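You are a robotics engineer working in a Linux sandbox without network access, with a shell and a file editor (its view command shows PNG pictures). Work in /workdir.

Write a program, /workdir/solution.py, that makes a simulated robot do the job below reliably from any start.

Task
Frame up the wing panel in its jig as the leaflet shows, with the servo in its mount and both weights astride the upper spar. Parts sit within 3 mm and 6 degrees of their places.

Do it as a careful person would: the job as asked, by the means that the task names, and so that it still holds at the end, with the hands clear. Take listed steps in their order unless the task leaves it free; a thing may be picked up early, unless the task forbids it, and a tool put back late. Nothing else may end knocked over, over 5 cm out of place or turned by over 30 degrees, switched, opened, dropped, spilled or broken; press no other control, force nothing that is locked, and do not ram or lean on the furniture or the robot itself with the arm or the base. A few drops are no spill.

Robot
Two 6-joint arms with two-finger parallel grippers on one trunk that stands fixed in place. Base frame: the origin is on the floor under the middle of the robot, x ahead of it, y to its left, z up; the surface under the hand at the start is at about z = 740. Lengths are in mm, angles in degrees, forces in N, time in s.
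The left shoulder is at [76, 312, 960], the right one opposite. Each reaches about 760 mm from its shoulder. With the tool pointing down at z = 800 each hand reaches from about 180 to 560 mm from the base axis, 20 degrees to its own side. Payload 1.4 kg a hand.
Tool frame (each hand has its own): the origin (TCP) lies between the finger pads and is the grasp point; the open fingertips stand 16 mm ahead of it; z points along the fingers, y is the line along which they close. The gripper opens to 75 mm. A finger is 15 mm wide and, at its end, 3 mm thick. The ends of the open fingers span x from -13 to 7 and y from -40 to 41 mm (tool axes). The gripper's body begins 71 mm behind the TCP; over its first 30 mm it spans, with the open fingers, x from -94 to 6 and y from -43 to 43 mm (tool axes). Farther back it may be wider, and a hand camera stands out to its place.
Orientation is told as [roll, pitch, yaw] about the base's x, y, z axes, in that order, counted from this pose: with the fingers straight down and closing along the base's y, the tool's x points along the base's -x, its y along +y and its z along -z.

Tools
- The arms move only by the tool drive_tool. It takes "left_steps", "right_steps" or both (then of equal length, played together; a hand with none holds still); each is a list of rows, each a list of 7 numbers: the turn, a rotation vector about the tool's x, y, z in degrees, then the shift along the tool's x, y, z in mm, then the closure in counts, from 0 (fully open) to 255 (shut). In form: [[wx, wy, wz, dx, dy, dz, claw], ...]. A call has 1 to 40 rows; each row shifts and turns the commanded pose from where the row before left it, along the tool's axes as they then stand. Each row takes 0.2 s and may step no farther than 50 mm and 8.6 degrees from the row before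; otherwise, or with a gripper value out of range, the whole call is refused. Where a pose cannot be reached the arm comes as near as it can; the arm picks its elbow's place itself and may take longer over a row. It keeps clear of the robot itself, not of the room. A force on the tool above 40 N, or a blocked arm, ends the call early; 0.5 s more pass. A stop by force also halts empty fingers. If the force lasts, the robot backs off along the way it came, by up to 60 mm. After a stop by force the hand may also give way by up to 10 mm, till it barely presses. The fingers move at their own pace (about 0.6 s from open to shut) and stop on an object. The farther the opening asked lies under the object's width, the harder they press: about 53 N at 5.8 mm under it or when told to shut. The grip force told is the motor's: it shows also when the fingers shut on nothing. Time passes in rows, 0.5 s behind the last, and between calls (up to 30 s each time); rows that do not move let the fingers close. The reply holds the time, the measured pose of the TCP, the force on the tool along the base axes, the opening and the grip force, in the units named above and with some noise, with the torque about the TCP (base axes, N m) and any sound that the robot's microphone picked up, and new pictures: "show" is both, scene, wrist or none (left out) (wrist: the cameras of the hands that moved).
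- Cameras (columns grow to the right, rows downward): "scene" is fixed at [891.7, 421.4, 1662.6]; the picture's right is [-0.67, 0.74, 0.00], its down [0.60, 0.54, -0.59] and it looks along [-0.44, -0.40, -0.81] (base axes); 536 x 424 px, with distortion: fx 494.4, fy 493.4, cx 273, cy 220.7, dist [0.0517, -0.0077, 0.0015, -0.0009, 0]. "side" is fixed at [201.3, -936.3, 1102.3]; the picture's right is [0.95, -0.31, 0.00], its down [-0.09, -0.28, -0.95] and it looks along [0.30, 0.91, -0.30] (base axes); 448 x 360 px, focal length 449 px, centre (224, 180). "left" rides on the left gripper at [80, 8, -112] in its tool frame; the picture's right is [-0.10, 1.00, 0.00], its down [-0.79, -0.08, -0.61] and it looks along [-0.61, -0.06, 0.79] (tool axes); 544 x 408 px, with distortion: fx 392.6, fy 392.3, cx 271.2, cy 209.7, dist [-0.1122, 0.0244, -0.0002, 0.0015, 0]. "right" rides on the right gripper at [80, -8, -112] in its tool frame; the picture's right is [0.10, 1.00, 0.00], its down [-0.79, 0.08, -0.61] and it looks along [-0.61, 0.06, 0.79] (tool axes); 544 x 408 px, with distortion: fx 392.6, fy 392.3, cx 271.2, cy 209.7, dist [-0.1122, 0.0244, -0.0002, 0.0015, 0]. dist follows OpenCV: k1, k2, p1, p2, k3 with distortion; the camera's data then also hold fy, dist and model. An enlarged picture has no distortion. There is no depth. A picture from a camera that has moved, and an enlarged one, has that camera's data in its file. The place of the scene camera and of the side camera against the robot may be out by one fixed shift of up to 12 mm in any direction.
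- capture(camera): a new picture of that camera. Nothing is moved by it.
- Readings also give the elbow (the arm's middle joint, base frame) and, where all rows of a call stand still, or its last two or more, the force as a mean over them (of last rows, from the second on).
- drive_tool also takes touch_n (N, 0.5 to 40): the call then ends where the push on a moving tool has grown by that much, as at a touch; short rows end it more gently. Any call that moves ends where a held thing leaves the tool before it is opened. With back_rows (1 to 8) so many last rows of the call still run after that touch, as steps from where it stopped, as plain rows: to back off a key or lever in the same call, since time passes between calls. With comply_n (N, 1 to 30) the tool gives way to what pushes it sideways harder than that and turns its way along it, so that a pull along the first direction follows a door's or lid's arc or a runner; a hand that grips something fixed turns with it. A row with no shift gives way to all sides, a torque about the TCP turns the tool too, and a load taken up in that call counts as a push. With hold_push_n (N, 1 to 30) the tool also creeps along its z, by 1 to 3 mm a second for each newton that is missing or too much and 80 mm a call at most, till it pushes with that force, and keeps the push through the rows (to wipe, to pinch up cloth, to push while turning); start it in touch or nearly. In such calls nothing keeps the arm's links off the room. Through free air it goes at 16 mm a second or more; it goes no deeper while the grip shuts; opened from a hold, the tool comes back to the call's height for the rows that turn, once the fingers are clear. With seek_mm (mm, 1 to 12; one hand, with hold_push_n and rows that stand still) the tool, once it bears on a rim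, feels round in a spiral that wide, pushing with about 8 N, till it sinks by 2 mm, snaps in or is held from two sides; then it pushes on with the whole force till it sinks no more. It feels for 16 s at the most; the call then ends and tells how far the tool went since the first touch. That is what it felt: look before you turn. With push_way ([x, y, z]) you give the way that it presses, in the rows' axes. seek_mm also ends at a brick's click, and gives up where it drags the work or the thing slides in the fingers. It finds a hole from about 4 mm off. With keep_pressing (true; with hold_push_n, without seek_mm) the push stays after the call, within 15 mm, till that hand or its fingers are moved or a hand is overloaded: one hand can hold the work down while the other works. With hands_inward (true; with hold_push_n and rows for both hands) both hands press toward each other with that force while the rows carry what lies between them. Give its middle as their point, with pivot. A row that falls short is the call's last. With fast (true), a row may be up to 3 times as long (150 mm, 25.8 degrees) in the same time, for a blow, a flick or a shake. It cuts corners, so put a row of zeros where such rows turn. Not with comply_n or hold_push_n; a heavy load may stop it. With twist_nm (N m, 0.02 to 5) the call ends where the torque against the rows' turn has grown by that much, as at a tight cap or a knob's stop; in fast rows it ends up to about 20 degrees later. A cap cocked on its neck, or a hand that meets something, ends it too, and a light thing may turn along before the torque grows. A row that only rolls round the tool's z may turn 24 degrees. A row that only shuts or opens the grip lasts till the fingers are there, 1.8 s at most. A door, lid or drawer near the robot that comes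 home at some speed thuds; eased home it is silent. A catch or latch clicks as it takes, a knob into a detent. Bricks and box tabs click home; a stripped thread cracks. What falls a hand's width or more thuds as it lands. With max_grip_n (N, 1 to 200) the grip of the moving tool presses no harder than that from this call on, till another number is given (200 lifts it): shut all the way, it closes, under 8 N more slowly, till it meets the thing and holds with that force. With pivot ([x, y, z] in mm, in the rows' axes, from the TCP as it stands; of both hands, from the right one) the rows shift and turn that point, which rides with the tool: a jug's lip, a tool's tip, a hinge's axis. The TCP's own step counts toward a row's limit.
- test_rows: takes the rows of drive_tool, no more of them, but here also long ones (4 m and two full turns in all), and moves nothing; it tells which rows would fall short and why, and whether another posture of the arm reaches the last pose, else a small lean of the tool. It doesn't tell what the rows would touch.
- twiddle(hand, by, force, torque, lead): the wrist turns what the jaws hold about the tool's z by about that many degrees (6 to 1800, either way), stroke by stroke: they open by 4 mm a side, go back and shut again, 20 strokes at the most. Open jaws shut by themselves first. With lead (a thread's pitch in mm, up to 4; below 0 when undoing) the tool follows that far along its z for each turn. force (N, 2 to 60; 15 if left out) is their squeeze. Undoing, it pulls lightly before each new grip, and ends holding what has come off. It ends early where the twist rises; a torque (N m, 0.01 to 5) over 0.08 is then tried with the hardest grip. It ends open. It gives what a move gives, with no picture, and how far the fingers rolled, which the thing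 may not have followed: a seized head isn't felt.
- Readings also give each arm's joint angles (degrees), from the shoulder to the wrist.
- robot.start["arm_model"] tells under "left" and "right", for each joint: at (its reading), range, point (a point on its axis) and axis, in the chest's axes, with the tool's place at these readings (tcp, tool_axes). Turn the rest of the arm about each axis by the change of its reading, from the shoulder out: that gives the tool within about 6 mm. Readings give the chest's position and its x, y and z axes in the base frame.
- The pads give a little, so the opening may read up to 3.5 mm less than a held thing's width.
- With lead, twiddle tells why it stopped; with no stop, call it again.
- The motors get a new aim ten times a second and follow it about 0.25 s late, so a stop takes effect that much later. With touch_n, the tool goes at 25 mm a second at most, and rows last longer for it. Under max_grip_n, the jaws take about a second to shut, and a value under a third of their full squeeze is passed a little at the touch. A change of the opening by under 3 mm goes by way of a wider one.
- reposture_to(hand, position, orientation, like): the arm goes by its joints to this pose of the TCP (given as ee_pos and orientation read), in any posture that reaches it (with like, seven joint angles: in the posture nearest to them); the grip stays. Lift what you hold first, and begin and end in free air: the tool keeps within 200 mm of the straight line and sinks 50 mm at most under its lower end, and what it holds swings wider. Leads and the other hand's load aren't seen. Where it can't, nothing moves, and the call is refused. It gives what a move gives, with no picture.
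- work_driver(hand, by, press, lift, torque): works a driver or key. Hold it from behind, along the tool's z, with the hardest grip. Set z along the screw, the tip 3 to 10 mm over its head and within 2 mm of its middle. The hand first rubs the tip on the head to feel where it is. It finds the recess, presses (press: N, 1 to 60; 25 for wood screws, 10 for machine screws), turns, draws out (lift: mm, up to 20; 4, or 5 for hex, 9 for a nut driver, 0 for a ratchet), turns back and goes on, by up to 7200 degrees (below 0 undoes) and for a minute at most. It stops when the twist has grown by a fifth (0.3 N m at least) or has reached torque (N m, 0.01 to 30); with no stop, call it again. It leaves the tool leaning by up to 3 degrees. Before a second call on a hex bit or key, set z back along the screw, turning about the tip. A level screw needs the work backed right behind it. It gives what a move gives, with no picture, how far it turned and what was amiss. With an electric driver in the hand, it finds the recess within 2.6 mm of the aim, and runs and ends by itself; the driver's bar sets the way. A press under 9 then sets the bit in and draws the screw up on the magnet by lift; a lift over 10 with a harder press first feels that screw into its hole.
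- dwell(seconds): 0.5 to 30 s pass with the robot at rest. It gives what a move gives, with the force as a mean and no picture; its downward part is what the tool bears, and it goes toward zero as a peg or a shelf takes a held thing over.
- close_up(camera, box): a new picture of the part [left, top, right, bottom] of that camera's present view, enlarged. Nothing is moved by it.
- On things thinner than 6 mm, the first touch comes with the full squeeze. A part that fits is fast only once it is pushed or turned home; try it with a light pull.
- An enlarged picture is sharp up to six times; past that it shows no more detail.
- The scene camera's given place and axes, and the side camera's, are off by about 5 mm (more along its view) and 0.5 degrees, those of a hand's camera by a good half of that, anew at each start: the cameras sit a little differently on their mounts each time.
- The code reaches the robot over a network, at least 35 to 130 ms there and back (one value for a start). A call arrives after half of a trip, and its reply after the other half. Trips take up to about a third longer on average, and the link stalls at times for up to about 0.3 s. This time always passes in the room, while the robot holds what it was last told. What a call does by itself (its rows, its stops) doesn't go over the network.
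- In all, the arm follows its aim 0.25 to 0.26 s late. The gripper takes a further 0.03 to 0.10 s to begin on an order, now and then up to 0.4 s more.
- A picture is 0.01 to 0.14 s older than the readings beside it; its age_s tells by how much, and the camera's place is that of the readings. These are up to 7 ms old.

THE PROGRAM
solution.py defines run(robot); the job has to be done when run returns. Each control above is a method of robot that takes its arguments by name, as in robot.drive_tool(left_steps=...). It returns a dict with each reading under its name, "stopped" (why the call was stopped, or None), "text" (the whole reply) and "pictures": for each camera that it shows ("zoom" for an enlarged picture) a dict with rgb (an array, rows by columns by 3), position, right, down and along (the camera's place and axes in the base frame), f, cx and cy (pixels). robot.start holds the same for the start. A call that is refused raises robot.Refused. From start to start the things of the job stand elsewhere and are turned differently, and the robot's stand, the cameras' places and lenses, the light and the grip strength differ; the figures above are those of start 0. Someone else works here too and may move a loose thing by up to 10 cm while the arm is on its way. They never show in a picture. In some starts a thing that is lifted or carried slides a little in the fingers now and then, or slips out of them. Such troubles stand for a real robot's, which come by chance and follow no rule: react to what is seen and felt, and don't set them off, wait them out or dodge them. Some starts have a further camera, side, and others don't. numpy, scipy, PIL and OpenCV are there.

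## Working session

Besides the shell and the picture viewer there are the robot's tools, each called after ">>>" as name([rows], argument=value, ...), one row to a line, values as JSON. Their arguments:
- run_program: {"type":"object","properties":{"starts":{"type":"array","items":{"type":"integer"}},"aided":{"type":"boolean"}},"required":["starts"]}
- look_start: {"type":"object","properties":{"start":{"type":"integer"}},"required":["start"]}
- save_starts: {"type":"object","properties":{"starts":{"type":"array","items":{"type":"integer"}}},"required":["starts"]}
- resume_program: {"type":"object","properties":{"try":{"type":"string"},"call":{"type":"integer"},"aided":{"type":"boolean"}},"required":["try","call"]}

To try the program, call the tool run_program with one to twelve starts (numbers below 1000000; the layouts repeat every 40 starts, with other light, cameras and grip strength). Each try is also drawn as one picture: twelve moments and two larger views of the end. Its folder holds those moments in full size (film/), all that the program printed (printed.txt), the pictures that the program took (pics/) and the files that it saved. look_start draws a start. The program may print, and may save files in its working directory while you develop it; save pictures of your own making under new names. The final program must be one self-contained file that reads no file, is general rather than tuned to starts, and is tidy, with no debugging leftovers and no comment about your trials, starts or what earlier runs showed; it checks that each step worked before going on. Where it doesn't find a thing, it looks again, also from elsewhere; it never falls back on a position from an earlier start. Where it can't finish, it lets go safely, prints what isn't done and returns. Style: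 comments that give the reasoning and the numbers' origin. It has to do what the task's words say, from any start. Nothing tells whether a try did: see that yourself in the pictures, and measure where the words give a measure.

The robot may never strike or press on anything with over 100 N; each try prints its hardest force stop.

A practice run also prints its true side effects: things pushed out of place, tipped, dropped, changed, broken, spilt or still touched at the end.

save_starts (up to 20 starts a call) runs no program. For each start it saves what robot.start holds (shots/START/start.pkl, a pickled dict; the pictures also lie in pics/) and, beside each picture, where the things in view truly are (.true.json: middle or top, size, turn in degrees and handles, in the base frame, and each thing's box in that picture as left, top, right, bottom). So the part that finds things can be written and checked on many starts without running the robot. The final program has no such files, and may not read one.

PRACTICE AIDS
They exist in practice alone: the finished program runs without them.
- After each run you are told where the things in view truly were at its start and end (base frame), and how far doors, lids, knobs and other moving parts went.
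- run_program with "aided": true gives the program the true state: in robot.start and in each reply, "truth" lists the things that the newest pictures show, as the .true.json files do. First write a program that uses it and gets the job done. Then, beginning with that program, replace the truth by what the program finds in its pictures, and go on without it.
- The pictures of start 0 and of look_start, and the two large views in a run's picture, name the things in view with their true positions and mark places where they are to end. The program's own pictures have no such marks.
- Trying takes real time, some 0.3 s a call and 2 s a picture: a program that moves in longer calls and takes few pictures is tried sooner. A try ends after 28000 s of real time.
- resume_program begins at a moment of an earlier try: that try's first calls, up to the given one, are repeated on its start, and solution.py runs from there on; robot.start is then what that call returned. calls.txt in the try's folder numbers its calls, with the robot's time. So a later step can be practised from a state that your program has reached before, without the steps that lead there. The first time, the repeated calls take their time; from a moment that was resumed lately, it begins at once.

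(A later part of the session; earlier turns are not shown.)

```bash
cd /workdir; cat src/30_models* src/35_kinds* src/40_chain*
```

```text
# ======================================================================================
# Models, measured from close-ups.  The jig's frame has its origin on the plate under the
# middle of the fifth rib, x along the chord toward the trailing edge, y toward the root.
# Each part is drawn as it lies in the finished panel, with its origin on its underside.
# ======================================================================================

SLOTS = 152 - 38. * np.arange(9)         # y of the nine ribs, from the root
SPAR_X, CARBON_X = -25., (-55., 32.)
MAT_Z, TABLE_Z = -14., -26.
TABLE_X, TABLE_Y = (-240., 175.), (-800., 640.)      # up to the leaflet, and to the wall at the root end
RACK_X, RACK_SLOTS = 35., 201 + 28. * np.arange(9)     # the rack for ribs, on the mat beyond the root
LANE_X, LANE_Z, LANES = -35., -2., (-222., -259., -296., -333., -370., -414.)      # the rack for strips
HALF_SPAN, FENCE_TOP = 156., 26.


def clip(middle, inner, height):
    """The outlines of a clip's two jaws; their chamfers take a part that is up to 1.6 mm off."""
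    jaw = (inner, 0), (inner + 5, 0), (inner + 5, height), (inner + 1.2, height), (inner, height - 2.5)
    return [[(middle + s * across, z) for across, z in jaw] for s in (-1, 1)]


def rib_clips(y, paint):
    return [prism(jaw, 0, x - 6, x + 6, paint) for jaw in clip(y, 2.4, 7.6) for x in (-43, 55)]


def jig_solid():
    """The jig and the two racks that are fixed beside it."""
    pieces = [box((-102, 122), (-175, 175), (MAT_Z, 0), 'plate')]
    pieces += [jaw for y in SLOTS for jaw in rib_clips(y, 'blue')]
    pieces += [prism(jaw, 1, y - 6, y + 6, 'blue') for jaw in clip(SPAR_X, 4.4, 5.5) for y in (133, -95)]
    for s in (-1, 1):
        pieces += [box(x, (95 * s - 12, 95 * s + 12), (0, 6), 'blue') for x in ((-93.8, -87.8), (101.8, 107.8))]
        fence = (156.8, 0), (164.7, 0), (164.7, FENCE_TOP), (158.9, FENCE_TOP), (156.8, 19)
        pieces.append(prism([(s * y, z) for y, z in fence], 0, -90, 110, 'spruce'))
        pieces.append(box((LANE_X + 100 * s - 6, LANE_X + 100 * s + 6), (-434, -205), (MAT_Z, LANE_Z), 'spruce'))
    pieces += [moved(jaw, at(RACK_X, 0, MAT_Z)) for y in RACK_SLOTS for jaw in rib_clips(y, 'spruce')]
    return union(pieces)


def mat_solid():
    mat = box((-200, 130), (-440, 450), (TABLE_Z, MAT_Z), 'brown')
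    mat.paints[1] = PAINT['mat']
    return mat


RIB_TOP = np.array([(-75, 12.8), (-67, 18.7), (-58.4, 21.7), (-51.6, 24.3), (-40, 27.1), (-29.4, 27.6),
                    (-20.6, 27.6), (-5, 27), (15, 23.7), (28.6, 20.4), (35.4, 18.8), (75, 7.8)])
NOTCH_FLOORS = {CARBON_X[0]: 17.2, SPAR_X: 20., CARBON_X[1]: 13.7}
RECESS_X, RECESS_FLOOR = 5., 18.         # the orange ribs' seat for the mount


def rib_height(x):
    return np.interp(x, *RIB_TOP.T)


def rib_solid(paint):
    """Every notch is 0.8 mm wider than what goes into it."""
    cuts = [(x, 4.4 if x == SPAR_X else 3.4, floor) for x, floor in NOTCH_FLOORS.items()]
    cuts += [(RECESS_X, 16.4, RECESS_FLOOR)] * (paint == 'orange')
    pieces = [[(x, z)] for x, z in RIB_TOP if all(abs(x - middle) > half + .1 for middle, half, _ in cuts)]
    for middle, half, floor in cuts:
        a, b = middle - half, middle + half
        pieces.append([(a, rib_height(a)), (a, floor), (b, floor), (b, rib_height(b))])
    under = [(75, 0), (SPAR_X + 4.4, 0), (SPAR_X + 4.4, 8.3), (SPAR_X - 4.4, 8.3), (SPAR_X - 4.4, 0), (-75, 0)]
    return prism(sum(sorted(pieces), []) + under, 1, -2, 2, paint)


def strip(outline, paint):
    return prism(outline, 1, -HALF_SPAN, HALF_SPAN, paint)


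def mount_solid():
    """A flange 32 x 42 x 3 on a body 32 x 33 x 8, with a hole 12.8 x 23.8."""
    side = [(-16.5, 0), (16.5, 0), (16.5, 8), (21, 8), (21, 11), (-21, 11), (-21, 8), (-16.5, 8)]
    end = [(11.9, 0), (16.5, 0), (16.5, 8), (21, 8), (21, 11), (11.9, 11)]
    return union([prism(side, 0, *x, 'red') for x in ((-16, -6.4), (6.4, 16))]
                 + [prism([(s * y, z) for y, z in end], 0, -6.4, 6.4, 'red') for s in (-1, 1)])


def servo_solid():
    """Body, two tabs, the label, and the hub toward -y with its white horn."""
    hub = [(5.5 * np.cos(a), 5.5 * np.sin(a) - 5.7) for a in np.arange(12) * 30 * DEG]
    return union([box((-6, 6), (-11.5, 11.5), (0, 22.3), 'black'), prism(hub, 2, 22.3, 25.5, 'black'),
                  box((-2.1, 2.1), (-8.3, 7.3), (25.5, 27), 'white'),
                  box((-6.05, -6), (-9.5, 9.5), (3.8, 10.2), 'spruce')]
                 + [box((-6, 6), y, (15.3, 16.8), 'black') for y in ((-16, -11.5), (11.5, 16))])


def weight_solid():
    outline = (-18, 0), (-5, 0), (-5, 10), (5, 10), (5, 0), (18, 0), (18, 26), (-18, 26)
    return prism(outline, 1, -13, 13, 'brass')


def fingers_solid(opening, paint='robot'):
    """The two fingers in the tool's frame: z, x from and to, and thickness, from the tip back."""
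    rings = (16, -8, 5, 2.9), (-15.5, -29.5, 8.5, 6.1), (-57, -47, 9, 23)
    return union([loft([[(x, s * (opening / 2 + y), z) for x, y in ((b, 0), (b, t), (a, .8 * t), (a, 0))]
                        for z, a, b, t in rings], paint) for s in (-1, 1)])


JIG, MAT = jig_solid(), mat_solid()
CLIPS = np.array([(x, y + s, 5) for y in SLOTS for x in (-43, 55) for s in (-5, 5)]
                 + [(SPAR_X + s, y, 4) for y in (133, -95) for s in (-7, 7)]
                 + [(x, y, 4) for x in (-91, 105) for y in (-95, 95)])      # middles of the blue pieces
CHEST_FRONT, CHEST_TOP = 155., 893.      # the plate that bears the shoulders, in the base frame
CHEST = box((-100, CHEST_FRONT + 15), (-465, 465), (825, CHEST_TOP + 5), 'robot')
WRIST = union([box((-50, 12), (-72, 72), (-71, -56), 'robot'), box((-94, 12), (-72, 72), (-100, -71), 'robot'),
               box((-80, -8), (-36, 36), (-270, -100), 'robot')])
FINGERTIP = at(-1.5, 0, 16)              # the middle of the fingers' ends in the tool's frame
FINGER_POINTS = fingers_solid(1e-3).edge_points(1.5)
BODY_POINTS = union([WRIST, box((68, 110), (-30, 30), (-145, -102), 'robot')]).edge_points(25)     # with the camera
HAND_OUTLINE = np.vstack([fingers_solid(40).corners, BODY_POINTS])


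# ======================================================================================
# The kinds of parts: how each may be gripped, and how it may lie.
# ======================================================================================

class Grasp:
    """The tool's pose in a part's frame, the width between the pads, and how second-rate it is."""

    def __init__(self, tool, width, cost):
        self.tool, self.width, self.cost = tool, width, cost


def pinches(point, across, width, cost, leans=range(-45, 46, 15), beyond=0.):
    """Grasps that close across a point (across: 0 along y, 90 along x), with the fingertips so far beyond it."""
    return [Grasp(at(*point, yaw=across + flip) @ at(pitch=lean) @ pose(TOOL_DOWN) @ at(z=beyond) @ inv(FINGERTIP),
                  width, cost + (min(abs(lean), 45) / 30) ** 2 * .6) for flip in (0, 180) for lean in leans]


class Kind:
    """hue: the name of its colour test.  reversible: it fits either way round.  kg: what the arm has to bear."""

    def __init__(self, name, solid, hue, grasps, reversible=False, kg=0.):
        self.name, self.solid, self.hue, self.reversible, self.kg = name, solid, hue, reversible, kg
        self.grasps = sorted(grasps, key=lambda grasp: grasp.cost)
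        low, high = solid.corners.min(0), solid.corners.max(0)
        self.size, self.middle = high - low, (high + low) / 2
        self.corners = box(*zip(low, high), 'unknown').corners
        self.outline = box(*zip(low, high), 'unknown').edge_points(20)
        self.guided = self.corners[:4]     # the points that meet the guides


class Rib(Kind):
    LYING = spread([2.5, .2, .5], [1.5, .5, .2])     # its play in a pair of clips
    SEATED = spread([2, .1, .3], [.5, .3, .15])      # and over the lower spar
    ASKEW = spread([6, 3, 2], [3, 2, 3])             # how far off it may be if it has not gone in
    GUESSED, GUESSES = spread(5, 4), 10              # how far off a guess from its outline is, and how many to try
    WEIGHTS = 1., .7                                 # how much a miss in x and y matters as it goes in
    SWING = 1.5                                      # degrees that move its far end across its guide
    RESTS = at(), at(roll=90), at(roll=-90)
    SPARES = 16., 12., 8.                            # by how much the fingers open wider to take it

    def __init__(self, paint):
        # Held ahead of its middle, the nose is in the camera's view.  Beside a fence the grip must be shallow.
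        grasps = [grasp for x, far in ((-30, 0), (-12, .3)) for z in (13, 17, 21, 23)
                  for grasp in pinches((x, 0, z), 0, 4, far + ((z - 13) / 7) ** 2, range(-45, 16, 15))]
        super().__init__(paint + ' rib', rib_solid(paint), 'wood', grasps)
        self.guided = np.array([(-43., 0, 0), (55, 0, 0)])


class Strip(Kind):
    LYING = spread([.1, .5, .5], [1.5, 1.5, .3])
    SEATED = spread([.05, .5, .15], [.5, .6, .2])
    ASKEW = spread([1.2, 6, 1], 3)
    GUESSED, GUESSES = spread([.5, 2, 1.5], [3, 8, 1]), 6
    WEIGHTS = 1., .8
    SWING = .7
    RESTS = at(),
    SPARES = 16., 12., 8.

    def __init__(self, name, outline, paint, reversible=False):
        # The fingers go down between two ribs, and as deep as the place allows.
        width = np.ptp(np.array(outline)[:, 0])
        grasps = [grasp for y in (-95, -57, -19, 19, 57, 95) for z in (-2, 0, 1.5, 3, 4.5)
                  for grasp in pinches((0, y, z), 90, width, (y / 65) ** 2 + .25 * (z + 2))]
        super().__init__(name, prism(outline, 1, -HALF_SPAN, HALF_SPAN, paint), 'dark' if paint == 'black' else 'wood',
                         grasps, reversible)


class Block(Kind):
    LYING = spread(1.5, 1.)
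    SEATED = spread([.7, .7, 2], [.7, 1.2, .3])
    ASKEW = spread(6, 3.5)
    GUESSED, GUESSES = spread(7, 2.5), 14
    WEIGHTS = 1., 1.
    SWING = 3.
    RESTS = at(), at(pitch=90), at(pitch=-90), at(roll=90), at(roll=-90), at(roll=180)
    SPARES = 16., 12., 8.


ALL_ROUND = range(-180, 180, 15)
BALSA_RIB, BROWN_RIB, ORANGE_RIB = Rib('balsa'), Rib('brown'), Rib('orange')
SPRUCE_SPAR = Strip('spruce spar', [(-4, 0), (4, 0), (4, 8), (-4, 8)], 'spruce', reversible=True)
CARBON_SPAR = Strip('carbon spar', [(-3, 0), (3, 0), (3, 6), (-3, 6)], 'black', reversible=True)
LEADING_EDGE = Strip('leading edge', [(-4, 0), (6, 0), (6, 12.6), (0, 10.2), (-4, 7.2), (-6, 3.5)], 'balsa')
TRAILING_EDGE = Strip('trailing edge', [(-13, 0), (13, 0), (13, 1.8), (-13, 7.8)], 'balsa')
MOUNT = Block('mount', mount_solid(), 'red', reversible=True, grasps=(
    pinches((0, 0, 7), 90, 32, 0, ALL_ROUND, 4) + pinches((0, 0, 7), 90, 32, .7, ALL_ROUND, 1)
    + pinches((0, 0, 9.5), 0, 42, 1, range(-30, 31, 15), 4)))
# In its mount the servo can only be held above its tabs; the tabs' ends serve to stand it up.
SERVO = Block('servo', servo_solid(), 'dark', grasps=(
    pinches((0, 0, 20), 90, 12, 0, beyond=9) + pinches((0, 0, 20), 90, 12, .5, beyond=3)
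    + pinches((0, 0, 20), 90, 12, 1.5, beyond=1.5)
    + pinches((0, 0, 16), 0, 32, 1, ALL_ROUND, 4) + pinches((0, 0, 16), 0, 32, 2, ALL_ROUND, .5)))
WEIGHT = Block('weight', weight_solid(), 'brass', reversible=True, kg=.19, grasps=(
    pinches((0, 0, 15), 90, 36, 0, ALL_ROUND, 3) + pinches((0, 0, 18), 0, 26, .3, ALL_ROUND, 4)))
KIT = {BALSA_RIB: 5, BROWN_RIB: 2, ORANGE_RIB: 2, SPRUCE_SPAR: 2, CARBON_SPAR: 2, LEADING_EDGE: 1, TRAILING_EDGE: 1,
       MOUNT: 1, SERVO: 1, WEIGHT: 2}

# ======================================================================================
# Kinematics, and a filter that learns where the hands truly are from pictures of the jig.
# ======================================================================================

JOINTS = [0, 1, 3, 4, 5, 6]              # the readings' third entry is no joint


class Chain:
    """An arm's kinematics in the base frame, from robot.start['arm_model']; angles in degrees."""

    MASSES = np.array([1.5, 1., .5, .4, .7])      # kg, upper arm to gripper; only ratios matter

    def __init__(self, model, chest):
        self.zero = np.array(model['at'])[JOINTS]
        self.low, self.high = np.array(model['range'])[JOINTS].T
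        self.points = np.array(model['point'])[JOINTS] + chest
        self.axes = np.array(model['axis'])[JOINTS]
        self.axes /= np.linalg.norm(self.axes, axis=1, keepdims=True)
        self.tool = pose(Rotation.from_matrix(np.array(model['tool_axes']).T).as_matrix(), model['tcp'] + chest)

    def forward(self, q):
        """The tool's pose, and a point on and the direction of each joint's axis."""
        R, p = np.eye(3), np.zeros(3)
        points, axes = np.zeros((6, 3)), np.zeros((6, 3))
        for i, (point, axis) in enumerate(zip(self.points, self.axes)):
            points[i], axes[i] = R @ point + p, R @ axis
            R = R @ turn(axis * (q[i] - self.zero[i]) * DEG)
            p = points[i] - R @ point
        return pose(R, p) @ self.tool, points, axes

    def pose(self, q):
        return self.forward(q)[0]

    def jacobian(self, q):
        """The tool's pose and its twist (in its own frame) per degree of each joint."""
        T, points, axes = self.forward(q)
        R = T[:3, :3]
        return T, np.vstack([(axes @ R).T, (np.cross(axes, T[:3, 3] - points) @ R).T]) * DEG

    def torques(self, q):
        """Gravity's torque on each joint in N m; the joints give way in proportion to it."""
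        T, points, axes = self.forward(q)
        middles = np.vstack([(points[1:4] + points[2:5]) / 2, points[5], apply(T, (-44, 0, -95))])
        torques = np.zeros(6)
        for j in range(1, 5):
            moment = self.MASSES[j - 1:] @ (middles[j - 1:] - points[j])
            torques[j] = (axes[j, 1] * moment[0] - axes[j, 0] * moment[1]) * 9.81e-3
        return torques

    def guess(self, T):
        """An elbow-up posture that faces the pose, to start the solver from."""
        q = np.array([self.zero[0], 30., 85., 60., 90., 0.])
        wrist = apply(T, (-44, 0, -165)) - self.points[0]
        now = self.points[3] - self.points[0]
        q[0] += self.axes[0, 2] * np.degrees(np.arctan2(wrist[1], wrist[0]) - np.arctan2(now[1], now[0]))
        left = self.pose(q)[:3, :3].T @ T[:3, :3]
        sense = (self.tool[:3, :3].T @ self.axes[5])[2]
        q[5] = np.sign(sense) * np.degrees(np.arctan2(left[1, 0] - left[0, 1], left[0, 0] + left[1, 1]))
        return q

    def solve(self, T, q=None):
        """The joints that come nearest to a pose, and how far off (mm) that leaves the tool."""
        q = self.guess(T) if q is None else np.array(q, float)
        lever = np.array([200., 200., 200., 1., 1., 1.])
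        for _ in range(25):
            now, J = self.jacobian(q)
            miss, J = to_twist(inv(now) @ T) * lever, J * lever[:, None]
            if np.linalg.norm(miss) < .005:
                break
            step = np.linalg.solve(J.T @ J + .002 * np.eye(6), J.T @ miss)
            q = np.clip(q + step * min(1, 20 / max(abs(step).max(), 1e-9)), self.low, self.high)
            q[2] = max(q[2], 18)           # the elbow is straight at 14 degrees
        return q, np.linalg.norm(miss)

    def ease(self, q):
        """Degrees left to the nearest joint limit or to a nearly straight elbow."""
        return min((q - self.low).min(), (self.high - q).min(), (q[2] - 28) / 2)


class Calibration:
    """Kalman filter for the jig's place and each arm's errors.

    true joint = reading + offset + flex * gravity torque + slack.  Slack stands for play and
    whatever else the model lacks: it is forgotten as the joints move on.  The camera sits on
    the hand with an error of its own.
    """

    OFFSET, FLEX, SLACK, MOUNT = (np.arange(6) + 6 * k for k in range(4))
    SLACK_DEGREES = np.array([.15, .15, .2, .2, .12, .12])

    def __init__(self):
        self.jig = at(470, -85, 766)       # in the base frame; the search begins in the middle of the arms' reach
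        self.first = {'left': 6, 'right': 30}
        # Sizes of the errors: from the robot's description; flex in degrees per N m, as fitted.
        arm = np.r_[1.5, 1.5, 2., 2., 2., 2.5, 1e-3, .1, .15, .4, .6, 1e-3, self.SLACK_DEGREES,
                    [.35 * DEG] * 3, [2.] * 3]
        self.cov = np.diag(np.r_[.05 * DEG, .05 * DEG, 3 * DEG, 50, 60, 2, arm, arm] ** 2)
        self.state = np.zeros(54)
        for first in self.first.values():
            self.state[first + self.FLEX] = 0, .05, .4, .45, .8, 0

    def part(self, side, which):
        return self.state[self.first[side] + which]

    def true_joints(self, side, chain, q):
        return (q + self.part(side, self.OFFSET) + self.part(side, self.SLACK)
                + self.part(side, self.FLEX) * chain.torques(q))

    def drift(self, side, travel):
        """Lets the slack fade after the joints have moved by so many degrees."""
        i = self.first[side] + self.SLACK
        keep = np.exp(-travel / 25 - .25 * min(travel, 1.))
        self.state[i] *= keep
        self.cov[i] *= keep
        self.cov[:, i] *= keep
        self.cov[i, i] += (1 - keep ** 2) * self.SLACK_DEGREES ** 2

    def camera(self, side, chain, mount, q):
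        """The camera's pose in the jig's frame, and its twist per unit of the state."""
        tool, J = chain.jacobian(self.true_joints(side, chain, q))
        mount = mount @ from_twist(self.part(side, self.MOUNT))
        T, J = inv(self.jig) @ tool @ mount, adjoint(inv(mount)) @ J
        H, first = np.zeros((6, 54)), self.first[side]
        H[:, :6] = -adjoint(inv(T))
        H[:, first + self.OFFSET] = H[:, first + self.SLACK] = J
        H[:, first + self.FLEX] = J * chain.torques(q)
        H[:, first + self.MOUNT] = np.eye(6)
        return T, H

    def update(self, H, miss, information):
        """Takes in a measured twist; its information matrix may be singular."""
        gain = self.cov @ H.T @ np.linalg.solve(np.eye(6) + information @ H @ self.cov @ H.T, information)
        self.state += gain @ miss
        self.cov -= gain @ H @ self.cov
        self.cov = (self.cov + self.cov.T) / 2
        self.jig = self.jig @ from_twist(self.state[:6])
        self.state[:6] = 0
```

```bash
cd /workdir; cat src/50_arm* src/60_cell*
```

```text
# ======================================================================================
# Moving.  Friction acts joint by joint, so the arms are steered in joint space.
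# ======================================================================================

SAFE_Z = 60.                             # 15 mm over the tallest thing in the finished panel


class Trouble(Exception):
    """A step did not go as planned."""


class Missing(Trouble):
    """A step cannot be done, so trying again is no use."""


class Arm:
    """One arm.  Poses given to it are true poses of the tool in the jig's frame."""

    LAG = np.array([.12, .5, .25, .25, .2, .12])   # degrees by which friction makes a joint trail its aim
    STIFFNESS = np.array([80., 80., 80., 10., 10., 10.]) * DEG      # N m a degree, from pressing on the bench

    def __init__(self, robot, side, calibration):
        start = robot.start
        self.robot, self.side, self.calibration = robot, side, calibration
        self.chain = Chain(start['arm_model'][side], np.array([0., 0., start['chest position'][2]]).round())
        self.q = np.array(start[side + '_joint angles'])[JOINTS]
        self.aim = self.note(start)        # the commanded pose, from which the next row steps
        self.aimed = self.q.copy()
        self.leads = np.array([-self.LAG, self.LAG])      # of the aim over each joint, falling and rising
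        self.lens = start['pictures'][side]
        self.mount = inv(self.aim) @ View(self.lens).told
        self.claw, self.load, self.parked = 0, None, False

    def note(self, reply):
        read = at(*reply[self.side + '_ee_pos'], *reply[self.side + '_orientation']) @ pose(TOOL_DOWN)
        q = self.chain.solve(read, np.array(reply[self.side + '_joint angles'])[JOINTS])[0]
        self.calibration.drift(self.side, abs(q - self.q).max())
        self.q, self.opening = q, reply[self.side + '_gripper_width']
        return read

    def tool(self, q=None):
        q = self.calibration.true_joints(self.side, self.chain, self.q if q is None else q)
        return inv(self.calibration.jig) @ self.chain.pose(q)

    def camera_mount(self):
        return self.mount @ from_twist(self.calibration.part(self.side, Calibration.MOUNT))

    def joints_for(self, T, near=None):
        """The readings at which the tool truly has this pose, or None if it is out of reach."""
        q, miss = self.chain.solve(self.calibration.jig @ T, near)
        if miss > .2:
            return None
        reading = q
        for _ in range(2):
            reading = reading + q - self.calibration.true_joints(self.side, self.chain, reading)
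        return reading

    def ease(self, T):
        """Degrees to spare at this pose; below zero if it is out of reach, or by the wall or the parked arm."""
        place = apply(self.calibration.jig, T[:3, 3])
        barred = (np.linalg.norm(place - self.chain.points[1]) > 740 or apply(T, BODY_POINTS)[:, 1].max() > TABLE_Y[1] - 15
                  or (place[1] < -300 if self.side == 'left' else place[1] > 190))
        q = None if barred else self.joints_for(T)
        return -9. if q is None else self.chain.ease(q)

    def headroom(self, T, floor=SAFE_Z, load=None):
        """By how much the hand and its load pass over the floor, the robot's chest and the leaflet."""
        points = apply(T, HAND_OUTLINE if load is None else np.vstack([HAND_OUTLINE, load]))
        in_base = apply(self.calibration.jig, points)
        over_chest = np.where(in_base[:, 0] < CHEST_FRONT + 22, in_base[:, 2] - CHEST_TOP - 22, 1e3)
        over_leaflet = np.where(abs(points[:, 1]) < 250, points[:, 2] - TABLE_Z - 2.4 * (points[:, 0] - 185), 1e3)
        return min(points[:, 2].min() - floor, over_chest.min(), over_leaflet.min())

    def raised(self, T):
        """The pose, lifted as far as it needs for travelling with the present load."""
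        load = None if self.load is None else apply(self.load.T, self.load.kind.outline)
        return shifted(T, UP * max(0, -self.headroom(T, load=load)))

    def play(self, aims, claw=None, **options):
        """Drives through joint aims, one row each; claw: one count, or one for each aim."""
        self.parked, rows = False, []
        for q, self.claw in zip(aims, np.broadcast_to(self.claw if claw is None else claw, len(aims))):
            T = self.chain.pose(q)
            distance, angle = gap(self.aim, T)
            for left in range(int(max(distance / 48, angle / 8)) + 1, 0, -1):      # a row's limits
                step = to_twist(inv(self.aim) @ T) / left
                turn_by, shift = (step[:3] / DEG).round(2), step[3:].round(1)      # the robot takes no finer steps
                self.aim = self.aim @ pose(turn(turn_by * DEG), shift)
                rows.append([*turn_by.tolist(), *shift.tolist(), int(self.claw)])
        self.aimed = np.array(aims[-1])
        for first in range(0, len(rows), 40):
            reply = self.robot.drive_tool(**{self.side + '_steps': rows[first:first + 40]}, **options)
            read = self.note(reply)
            if reply['stopped'] or first + 40 >= len(rows) and gap(read, self.aim)[0] > 35:
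                # The rest was not played: the command now stands about where the tool is.
                self.aim, self.aimed = read, self.q.copy()
                raise Trouble(f'the {self.side} arm stopped short: {reply["stopped"]}')

    def strain(self, q, force):
        """Degrees by which the aims must lie beyond the joints to bear the load and push with a force (N).

        The wrist is far softer than the arm, so merely aiming deeper would also push sideways.
        """
        T, J = self.chain.jacobian(q)
        force = force + UP * 9.81 * (self.load.kind.kg if self.load else 0)
        return force @ T[:3, :3] @ (J[3:] - cross_matrix(FINGERTIP[:3, 3]) @ J[:3]) / DEG / 1e3 / self.STIFFNESS

    def follow(self, path, claw=None, free=True, forces=None):
        """Plays a path with each joint's aim led by its friction lag; in free air it learns these leads."""
        aims, where, turned = [], self.q.copy(), self.q.copy()
        lead, sense = np.clip(self.aimed - self.q - self.strain(self.q, 0), *self.leads), np.zeros(6)
        for q, force in zip(path, np.zeros(len(path)) if forces is None else forces):
            moves = abs(q - where) > .05
            turned = np.where(moves & (np.sign(q - where) != sense), where, turned)
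            sense, where = np.where(moves, np.sign(q - where), sense), np.where(moves, q, where)
            lead = np.choose(sense.astype(int) + 1, (self.leads[0], lead, self.leads[1]))
            aims.append(where + lead + self.strain(q, force))
        self.play(aims, claw)
        if free:                           # a stop scatters by 0.15 degrees, so each one counts for a fifth
            miss = np.clip(where - self.q, -.5, .5) * (abs(where - turned) > .3)
            self.leads += miss * np.where(np.array([[-1], [1]]) == sense, .2, .07)
            self.leads.sort(0)

    def line(self, start, T, pace):
        """Joints from the start joints along a straight line to a pose; pace: mm a row."""
        A, path = self.tool(start), [start]
        twist, rows = to_twist(inv(A) @ T), int(gap(A, T)[0] / pace) + 1
        for share in np.arange(1, rows + 1) / rows:
            path.append(self.joints_for(A @ from_twist(twist * share), path[-1]))
            if path[-1] is None:
                raise Trouble(f'the {self.side} arm cannot reach {T[:3, 3].round()}')
        return path[1:]

    def crossing(self, start, goal, pace):
        """Joints for the way between two raised postures.

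        The tool turns as the joints do, which keeps them in range.  Its point goes in a straight
        line, under an arch where the hand or its load needs one.
        """
        A, B = self.tool(start), self.tool(goal)
        distance, angle = gap(A, B)
        rows = int(np.ceil(max(distance / pace, max(angle, abs(goal - start).max()) / 5) * 1.5 + .5))
        shares = .5 - .5 * np.cos(np.pi * np.arange(1, rows) / rows)
        joints = [start + (goal - start) * share for share in shares]
        poses = [pose(self.tool(q)[:3, :3], A[:3, 3] + (B - A)[:3, 3] * share) for q, share in zip(joints, shares)]
        lifts = [self.raised(T)[2, 3] - T[2, 3] for T in poses]
        arch = [max(lift - 15 * abs(i - k) for k, lift in enumerate(lifts)) for i in range(len(lifts))]
        on_line = [self.joints_for(shifted(T, UP * lift), q) for T, lift, q in zip(poses, arch, joints)]
        return [q if found is None else found for q, found in zip(joints, on_line)] + [goal]

    def travel(self, T, opening=None):
        """Straight up, across, and straight down to the pose."""
        top = self.joints_for(self.raised(T))
        if top is None:
            raise Trouble(f'the {self.side} arm cannot reach {T[:3, 3].round()}')
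        here = self.tool()
        lift = self.raised(here)[2, 3] - here[2, 3]
        path = self.line(self.q, shifted(here, min(lift, 12) * UP), 3)      # gently out of a clip or from between parts
        path += self.line(path[-1], self.raised(here), 12) if lift > 12 else []
        clear = len(path)                  # the fingers change their opening only from here on
        path += self.crossing(path[-1], top, 40 if self.load is None else 30)
        path += self.line(top, shifted(T, 4 * UP), 10) if self.raised(T)[2, 3] > T[2, 3] + 4 else []
        path += self.line(path[-1], T, 2.1)
        self.follow(path, [self.claw] * clear + [self.claw_for(opening)] * (len(path) - clear))

    def slide(self, T, pace=3., opening=None, free=True):
        """A short, straight and slow move."""
        self.follow(self.line(self.q, T, pace), self.claw_for(opening), free)

    def route(self, poses, pace):
        """Joints along straight lines through poses."""
        path = [self.q]
        for T in poses:
            path += self.line(path[-1], T, pace)
        return path[1:]

    def claw_for(self, opening):
        """The gripper's counts for an opening, as measured; None keeps it as it is."""
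        if opening is None:
            return self.claw
        return int(round(np.interp(opening, (0, 12.3, 28, 51.1, 75), (255, 215, 160, 80, 0))))

    def grip(self):
        """25 N holds a weight ten times over and spares the balsa."""
        self.play([self.aimed] * 3, 255, max_grip_n=25)

    def release(self, opening):
        """Takes the pressure off while the fingers open, so that the hand does not jump."""
        self.load = None
        self.follow([self.q] * 3, self.claw_for(opening), free=False)

    def park(self):
        """Out of the other arm's way, with the camera looking between the open fingers at the jig from the side."""
        if not self.parked:
            x, y = 290, 430 if self.side == 'left' else -470
            ahead, aside = apply(self.calibration.jig, (0, 50, 0))[:2] - (x, y)
            yaw = np.degrees(np.arctan2(aside, ahead))
            self.travel(inv(self.calibration.jig) @ at(x, y, 940, 0, -28, yaw) @ pose(TOOL_DOWN), 75)
            self.parked = True



# ======================================================================================
# The work cell: what lies where, and looking at it with the hands' cameras.
# ======================================================================================

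class Thing:
    """A part.  Its pose T is in the jig's frame, in the tool's while a hand holds it, and None while it is lost."""

    def __init__(self, kind, T=None):
        self.kind, self.T = kind, T
        self.holder, self.placed, self.last_seen = None, False, None

    def where(self):
        return self.T if self.holder is None else self.holder.tool() @ self.T

    def middle(self):
        return apply(self.where(), self.kind.middle)

    def lose(self):
        self.last_seen = self.middle()
        if self.holder is not None:
            self.holder.load = None
        self.T, self.holder, self.placed = None, None, False


class Shot:
    """A hand camera's picture, with the camera's pose in the jig's frame and that pose's covariance."""

    def __init__(self, arm, zoom=1., toward=(0., 0.)):
        height, width = arm.lens['rgb'].shape[:2]
        half = np.array([width, height]) / 2 / zoom
        middle = np.clip(np.array(toward) * arm.lens['f'] + (arm.lens['cx'], arm.lens['cy']),
                         half, (width, height) - half)
        frame = np.r_[middle - half, middle + half].round().astype(int).tolist()
        self.arm, self.view = arm, View(arm.robot.close_up(camera=arm.side, box=frame)['pictures']['zoom'])
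        arm.q = arm.chain.solve(self.view.told @ inv(arm.mount), arm.q)[0]
        self.refresh()

    def refresh(self):
        calibration = self.arm.calibration
        self.T, self.H = calibration.camera(self.arm.side, self.arm.chain, self.arm.mount, self.arm.q)
        self.cov = self.H @ calibration.cov @ self.H.T

    def pixels(self, points):
        return self.view.project(apply(inv(self.T), points))

    def ground(self, pixels, z):
        """Where the rays through pixels meet the level z."""
        rays = self.view.rays(pixels) @ self.T[:3, :3].T
        return self.T[:3, 3] + rays * (z - self.T[2, 3]) / np.minimum(rays[..., 2:], -.05)


class Relief:
    """The height of solids round a point, as drawn from far above at two pixels a millimetre."""

    def __init__(self, things, middle):
        far = 1e5
        view = View(dict(rgb=np.zeros((720, 720, 3)), f=2 * far, cx=360, cy=360, position=(*middle[:2], far),
                         right=(1, 0, 0), down=(0, -1, 0), along=(0, 0, -1)))
        nearness = Drawing(view, [(solid, inv(view.told) @ T) for solid, T in things], -UP).nearness
        self.middle = np.array(middle[:2])
        self.grown = {0: np.maximum(far - 1 / np.maximum(nearness, .5 / far), TABLE_Z).astype(np.float32)}

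    def under(self, points, margin=0.):
        """The greatest height within the margin round each point."""
        if margin not in self.grown:
            size = int(4 * margin) + 1
            self.grown[margin] = cv2.dilate(self.grown[0], np.ones((size, size)))
        column, row = np.clip((points[:, :2] - self.middle) * (2, -2) + 360.5, 0, 719).astype(int).T
        return self.grown[margin][row, column]

    def clearance(self, points, margin=0.):
        return (points[:, 2] - self.under(points, margin)).min()


def floored(information, degrees, mm):
    """Information that claims no more than this accuracy."""
    return np.linalg.solve(np.eye(6) + information @ spread(degrees, mm), information)


def likelier(plain, other):
    """Of two sightings the plainer one, unless the other explains clearly more."""
    return other if other.merit() > plain.merit() + 8 + .05 * plain.count else plain


class Cell:
    def __init__(self, robot):
        self.calibration = Calibration()
        self.arms = self.left, self.right = [Arm(robot, side, self.calibration) for side in ('left', 'right')]
        self.things = []

    def other(self, arm):
        return self.left if arm is self.right else self.right

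    def take_turn(self, arm):
        """The arms work one at a time, and the idle one looks on."""
        if not self.other(arm).parked:
            self.other(arm).park()
            self.look(self.other(arm), 1.8, (0, 0, 0))      # its close-ups need a good first guess
        return arm

    def lying(self, without=None):
        return [(t.kind.solid, t.T) for t in self.things if t.T is not None and not t.holder and t is not without]

    def relief(self, middle, without=None):
        return Relief([(JIG, np.eye(4)), (MAT, np.eye(4))] + self.lying(without), middle)

    def backdrop(self, shot, without=None, camera=None):
        """All that is known to be about, but for one thing or the jig, as the camera sees it."""
        into = inv(shot.T if camera is None else camera)
        bench = [(MAT, np.eye(4)), (CHEST, inv(self.calibration.jig))] + [(JIG, np.eye(4))] * (without is not JIG)
        things = [(solid, into @ T) for solid, T in bench + self.lying(without)]
        for arm in self.arms:
            tool = inv(shot.T) @ arm.tool()
            things += [(fingers_solid(arm.opening), tool), (WRIST, tool)]
            if arm.load is not None and arm.load is not without:
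                things.append((arm.load.kind.solid, tool @ arm.load.T))
        return Drawing(shot.view, things, into[:3, 2])

    def learn_from_jig(self, shot):
        """Corrects the calibration by what the picture shows of the jig; False if it shows too little."""
        seen, view = inv(shot.T), shot.view
        cov = carried(shot.T, shot.cov) + spread(.03, .15)
        best = Sighting(seen, cov)
        if np.trace(shot.cov[3:, 3:]) < 12 ** 2:
            best = track(self.backdrop(shot, JIG), JIG, seen, 2 * cov)
        if not best.good(.6, 60):          # too far out for the edges: begin with the blue clips
            red, blue, light = view.hues()
            spots = np.array([patch.mean(0) for patch in blobs((blue - red > .55) & (light > 25), 6)])
            if len(spots) >= 6:
                for T in match_spots(view, spots, CLIPS, seen, 1.5 * cov + carried(shot.T, spread(1, 2))):
                    other = track(self.backdrop(shot, JIG, inv(T)), JIG, T, spread(.7, 1.5))
                    best = max(best, other, key=Sighting.merit) if best.count else other
        if not best.good(.6, 60):
            return False
        information = floored(best.information, .03, .1)
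        back = adjoint(inv(best.T))
        self.calibration.update(shot.H, to_twist(seen @ inv(best.T)), back.T @ information @ back)
        shot.refresh()
        return True

    def learn_from_fingers(self, arm):
        """Finds the open fingers in the hand's own camera, which tells how that camera sits on the hand."""
        shot, seen = Shot(arm, 2., (0, .08)), inv(arm.camera_mount())
        backdrop = Drawing(shot.view, [(WRIST, seen)], shot.T[2, :3])
        best = track(backdrop, fingers_solid(arm.opening, 'black'), seen, spread(.5, 2.5))
        if best.good(.6, 80):
            H, back = np.zeros_like(shot.H), adjoint(inv(best.T))
            H[:, self.calibration.first[arm.side] + Calibration.MOUNT] = np.eye(6)
            self.calibration.update(H, to_twist(seen @ inv(best.T)), back.T @ floored(best.information, 1, .2) @ back)
        return best.good(.6, 80)

    def look(self, arm, zoom=1., toward=None):
        """A picture, enlarged toward a point of the jig's frame if one is given."""
        if toward is not None:
            toward = apply(inv(arm.tool() @ arm.camera_mount()), toward)
        shot = Shot(arm, zoom, (0., 0.) if toward is None else toward[:2] / toward[2])
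        shot.sees_jig = self.learn_from_jig(shot)
        return shot

    def vantage(self, point, distance, yaws, lean=-10):
        """An arm, and a pose from which its camera has the point above the fingers; earlier yaws are preferred."""
        options = [(abs(pitch - lean) / 20 + rank / 2 + arm.parked, arm, yaw, pitch) for arm in self.arms
                   for rank, yaw in enumerate(yaws) for pitch in range(-40, 41, 10)]
        for _, arm, yaw, pitch in sorted(options, key=lambda option: option[0]):
            spot = apply(arm.mount, distance * np.array([0, -.26, .965]))
            T = at(*point, yaw=yaw) @ at(pitch=pitch) @ pose(TOOL_DOWN) @ at(*-spot)
            eye, target = apply(self.calibration.jig, [(T @ arm.mount)[:3, 3], point])
            past_chest = np.interp(CHEST_TOP, (target[2], eye[2]), (target[0], eye[0])) > CHEST_FRONT + 25
            if past_chest and arm.headroom(T) > -10 and arm.ease(T) > 4:
                return arm, T
        raise Trouble(f'no hand can look at {np.round(point)}')

    def look_at(self, point, distance, zoom=1., yaws=(0, 30, -30, 60, -60, 90, -90), lean=-10):
        arm, T = self.vantage(point, distance, yaws, lean)
        self.take_turn(arm).travel(T, 0)
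        return self.look(arm, zoom, point)

    def sight(self, shot, backdrop, kind, T, cov):
        """Tracks a part expected at T in the jig's frame, allowing for the camera's own uncertainty."""
        seen = inv(shot.T) @ T
        sighting = track(backdrop, kind.solid, seen, cov + carried(inv(seen), shot.cov))
        sighting.T = shot.T @ sighting.T
        return sighting

    def locate(self, shot, thing, share=.5):
        """Updates a lying part's pose; False if it isn't seen about where it was."""
        kind, backdrop = thing.kind, self.backdrop(shot, thing)
        sighting = self.sight(shot, backdrop, kind, thing.T, kind.LYING)
        # A rib seen edge-on tells little of its height, so it is taken to stand as it did if that fits.
        if isinstance(kind, Block) or not sighting.good(share):
            sighting = likelier(sighting, self.sight(shot, backdrop, kind, thing.T, kind.ASKEW))
        if sighting.good(share):
            thing.T = sighting.T
        return sighting.good(share)

    def locate_at(self, shot, thing, place):
        """Likewise for a part that should be in a place, but may have stayed on its guides."""
        kind, backdrop = thing.kind, self.backdrop(shot, thing)
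        sighting = likelier(self.sight(shot, backdrop, kind, place.T, kind.SEATED),
                            self.sight(shot, backdrop, kind, thing.T, kind.ASKEW))
        if sighting.good(.6, 40):
            thing.T = sighting.T
        return sighting.good(.6, 40)

    def look_on(self, arm, thing):
        """The idle hand's picture of a part, enlarged as far as leaves a margin round it."""
        onlooker = self.other(arm)
        eye, middle = (onlooker.tool() @ onlooker.camera_mount())[:3, 3], thing.middle()
        sideways = np.cross(UP, middle - eye) / np.linalg.norm((middle - eye)[:2])
        width = np.ptp(apply(thing.where(), thing.kind.corners) @ sideways)
        return self.look(onlooker, np.clip(1.38 * np.linalg.norm(middle - eye) / max(width + 110, 190), 1.5, 5), middle)

    def sight_load(self, shot, thing, covs, told):
        """Fits the held part; covs and told (what to keep of the correction) are twists about the fingertips."""
        T, tips = thing.where(), thing.holder.tool() @ FINGERTIP
        backdrop = self.backdrop(shot, thing)
        sighting = reduce(likelier, [track(backdrop, thing.kind.solid, inv(shot.T) @ T, carried(inv(T) @ tips, cov))
                                     for cov in covs])
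        if sighting.good(.5, 15):
            slip = to_twist(inv(tips) @ shot.T @ sighting.T @ inv(T) @ tips) * told
            thing.T = FINGERTIP @ from_twist(slip) @ inv(FINGERTIP) @ thing.T
        return sighting.good(.5, 15)

    def watch_load(self, arm, from_side=True):
        """Updates the pose of the hand and of the part in it.

        The hand's own camera looks along the pads, so it tells how the part lies across them.
        How the part has slid between them shows only from the side.
        """
        thing, across = arm.load, np.array([1, 0, 1, 0, 1, 0])
        seen = self.sight_load(self.look(arm), thing, [spread([.4, 2, .4], [1.5, .4, 1.5])], across)
        if from_side:
            slides = [spread([.1, degrees, .1], [mm, .15, mm]) for degrees, mm in ((1.5, 1.2), (8, 5))]
            seen |= self.sight_load(self.look_on(arm, thing), thing, slides, 1 - across)
            if not seen:
                raise Trouble(f'the {thing.kind.name} is not seen in the fingers')

    def find_jig(self):
        """Both hands look at the jig from a few sides, which gives its place and the errors of their joints."""
        calibration = self.calibration
        self.left.park()
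        for x, y in (340, -110), (380, -20), (300, -200), (420, -150), (280, 30):
            self.right.travel(inv(calibration.jig) @ at(x, y, 960) @ pose(TOOL_DOWN), 36)
            if self.look(self.right).sees_jig:
                break
        else:
            raise Trouble('the jig was not found')
        for arm, looks in ((self.right, ((-60, -30, 80, 0), (-30, -50, 80, 70), (-90, -90, 130, -20))),
                           (self.left, ((-100, 150, 120, -15), (-70, 150, 90, -70), (-90, 120, 80, 10)))):
            seen, knows_fingers = 0, False
            for x, y, z, yaw in looks:
                if seen < 2 or not knows_fingers:
                    self.take_turn(arm).travel(at(x, y, z, 0, -15, yaw) @ pose(TOOL_DOWN), 36)
                    knows_fingers = knows_fingers or self.learn_from_fingers(arm)
                    seen += self.look(arm).sees_jig
            if not seen or not knows_fingers:
                raise Trouble(f'the {arm.side} camera could not be matched to the jig and the fingers')
```

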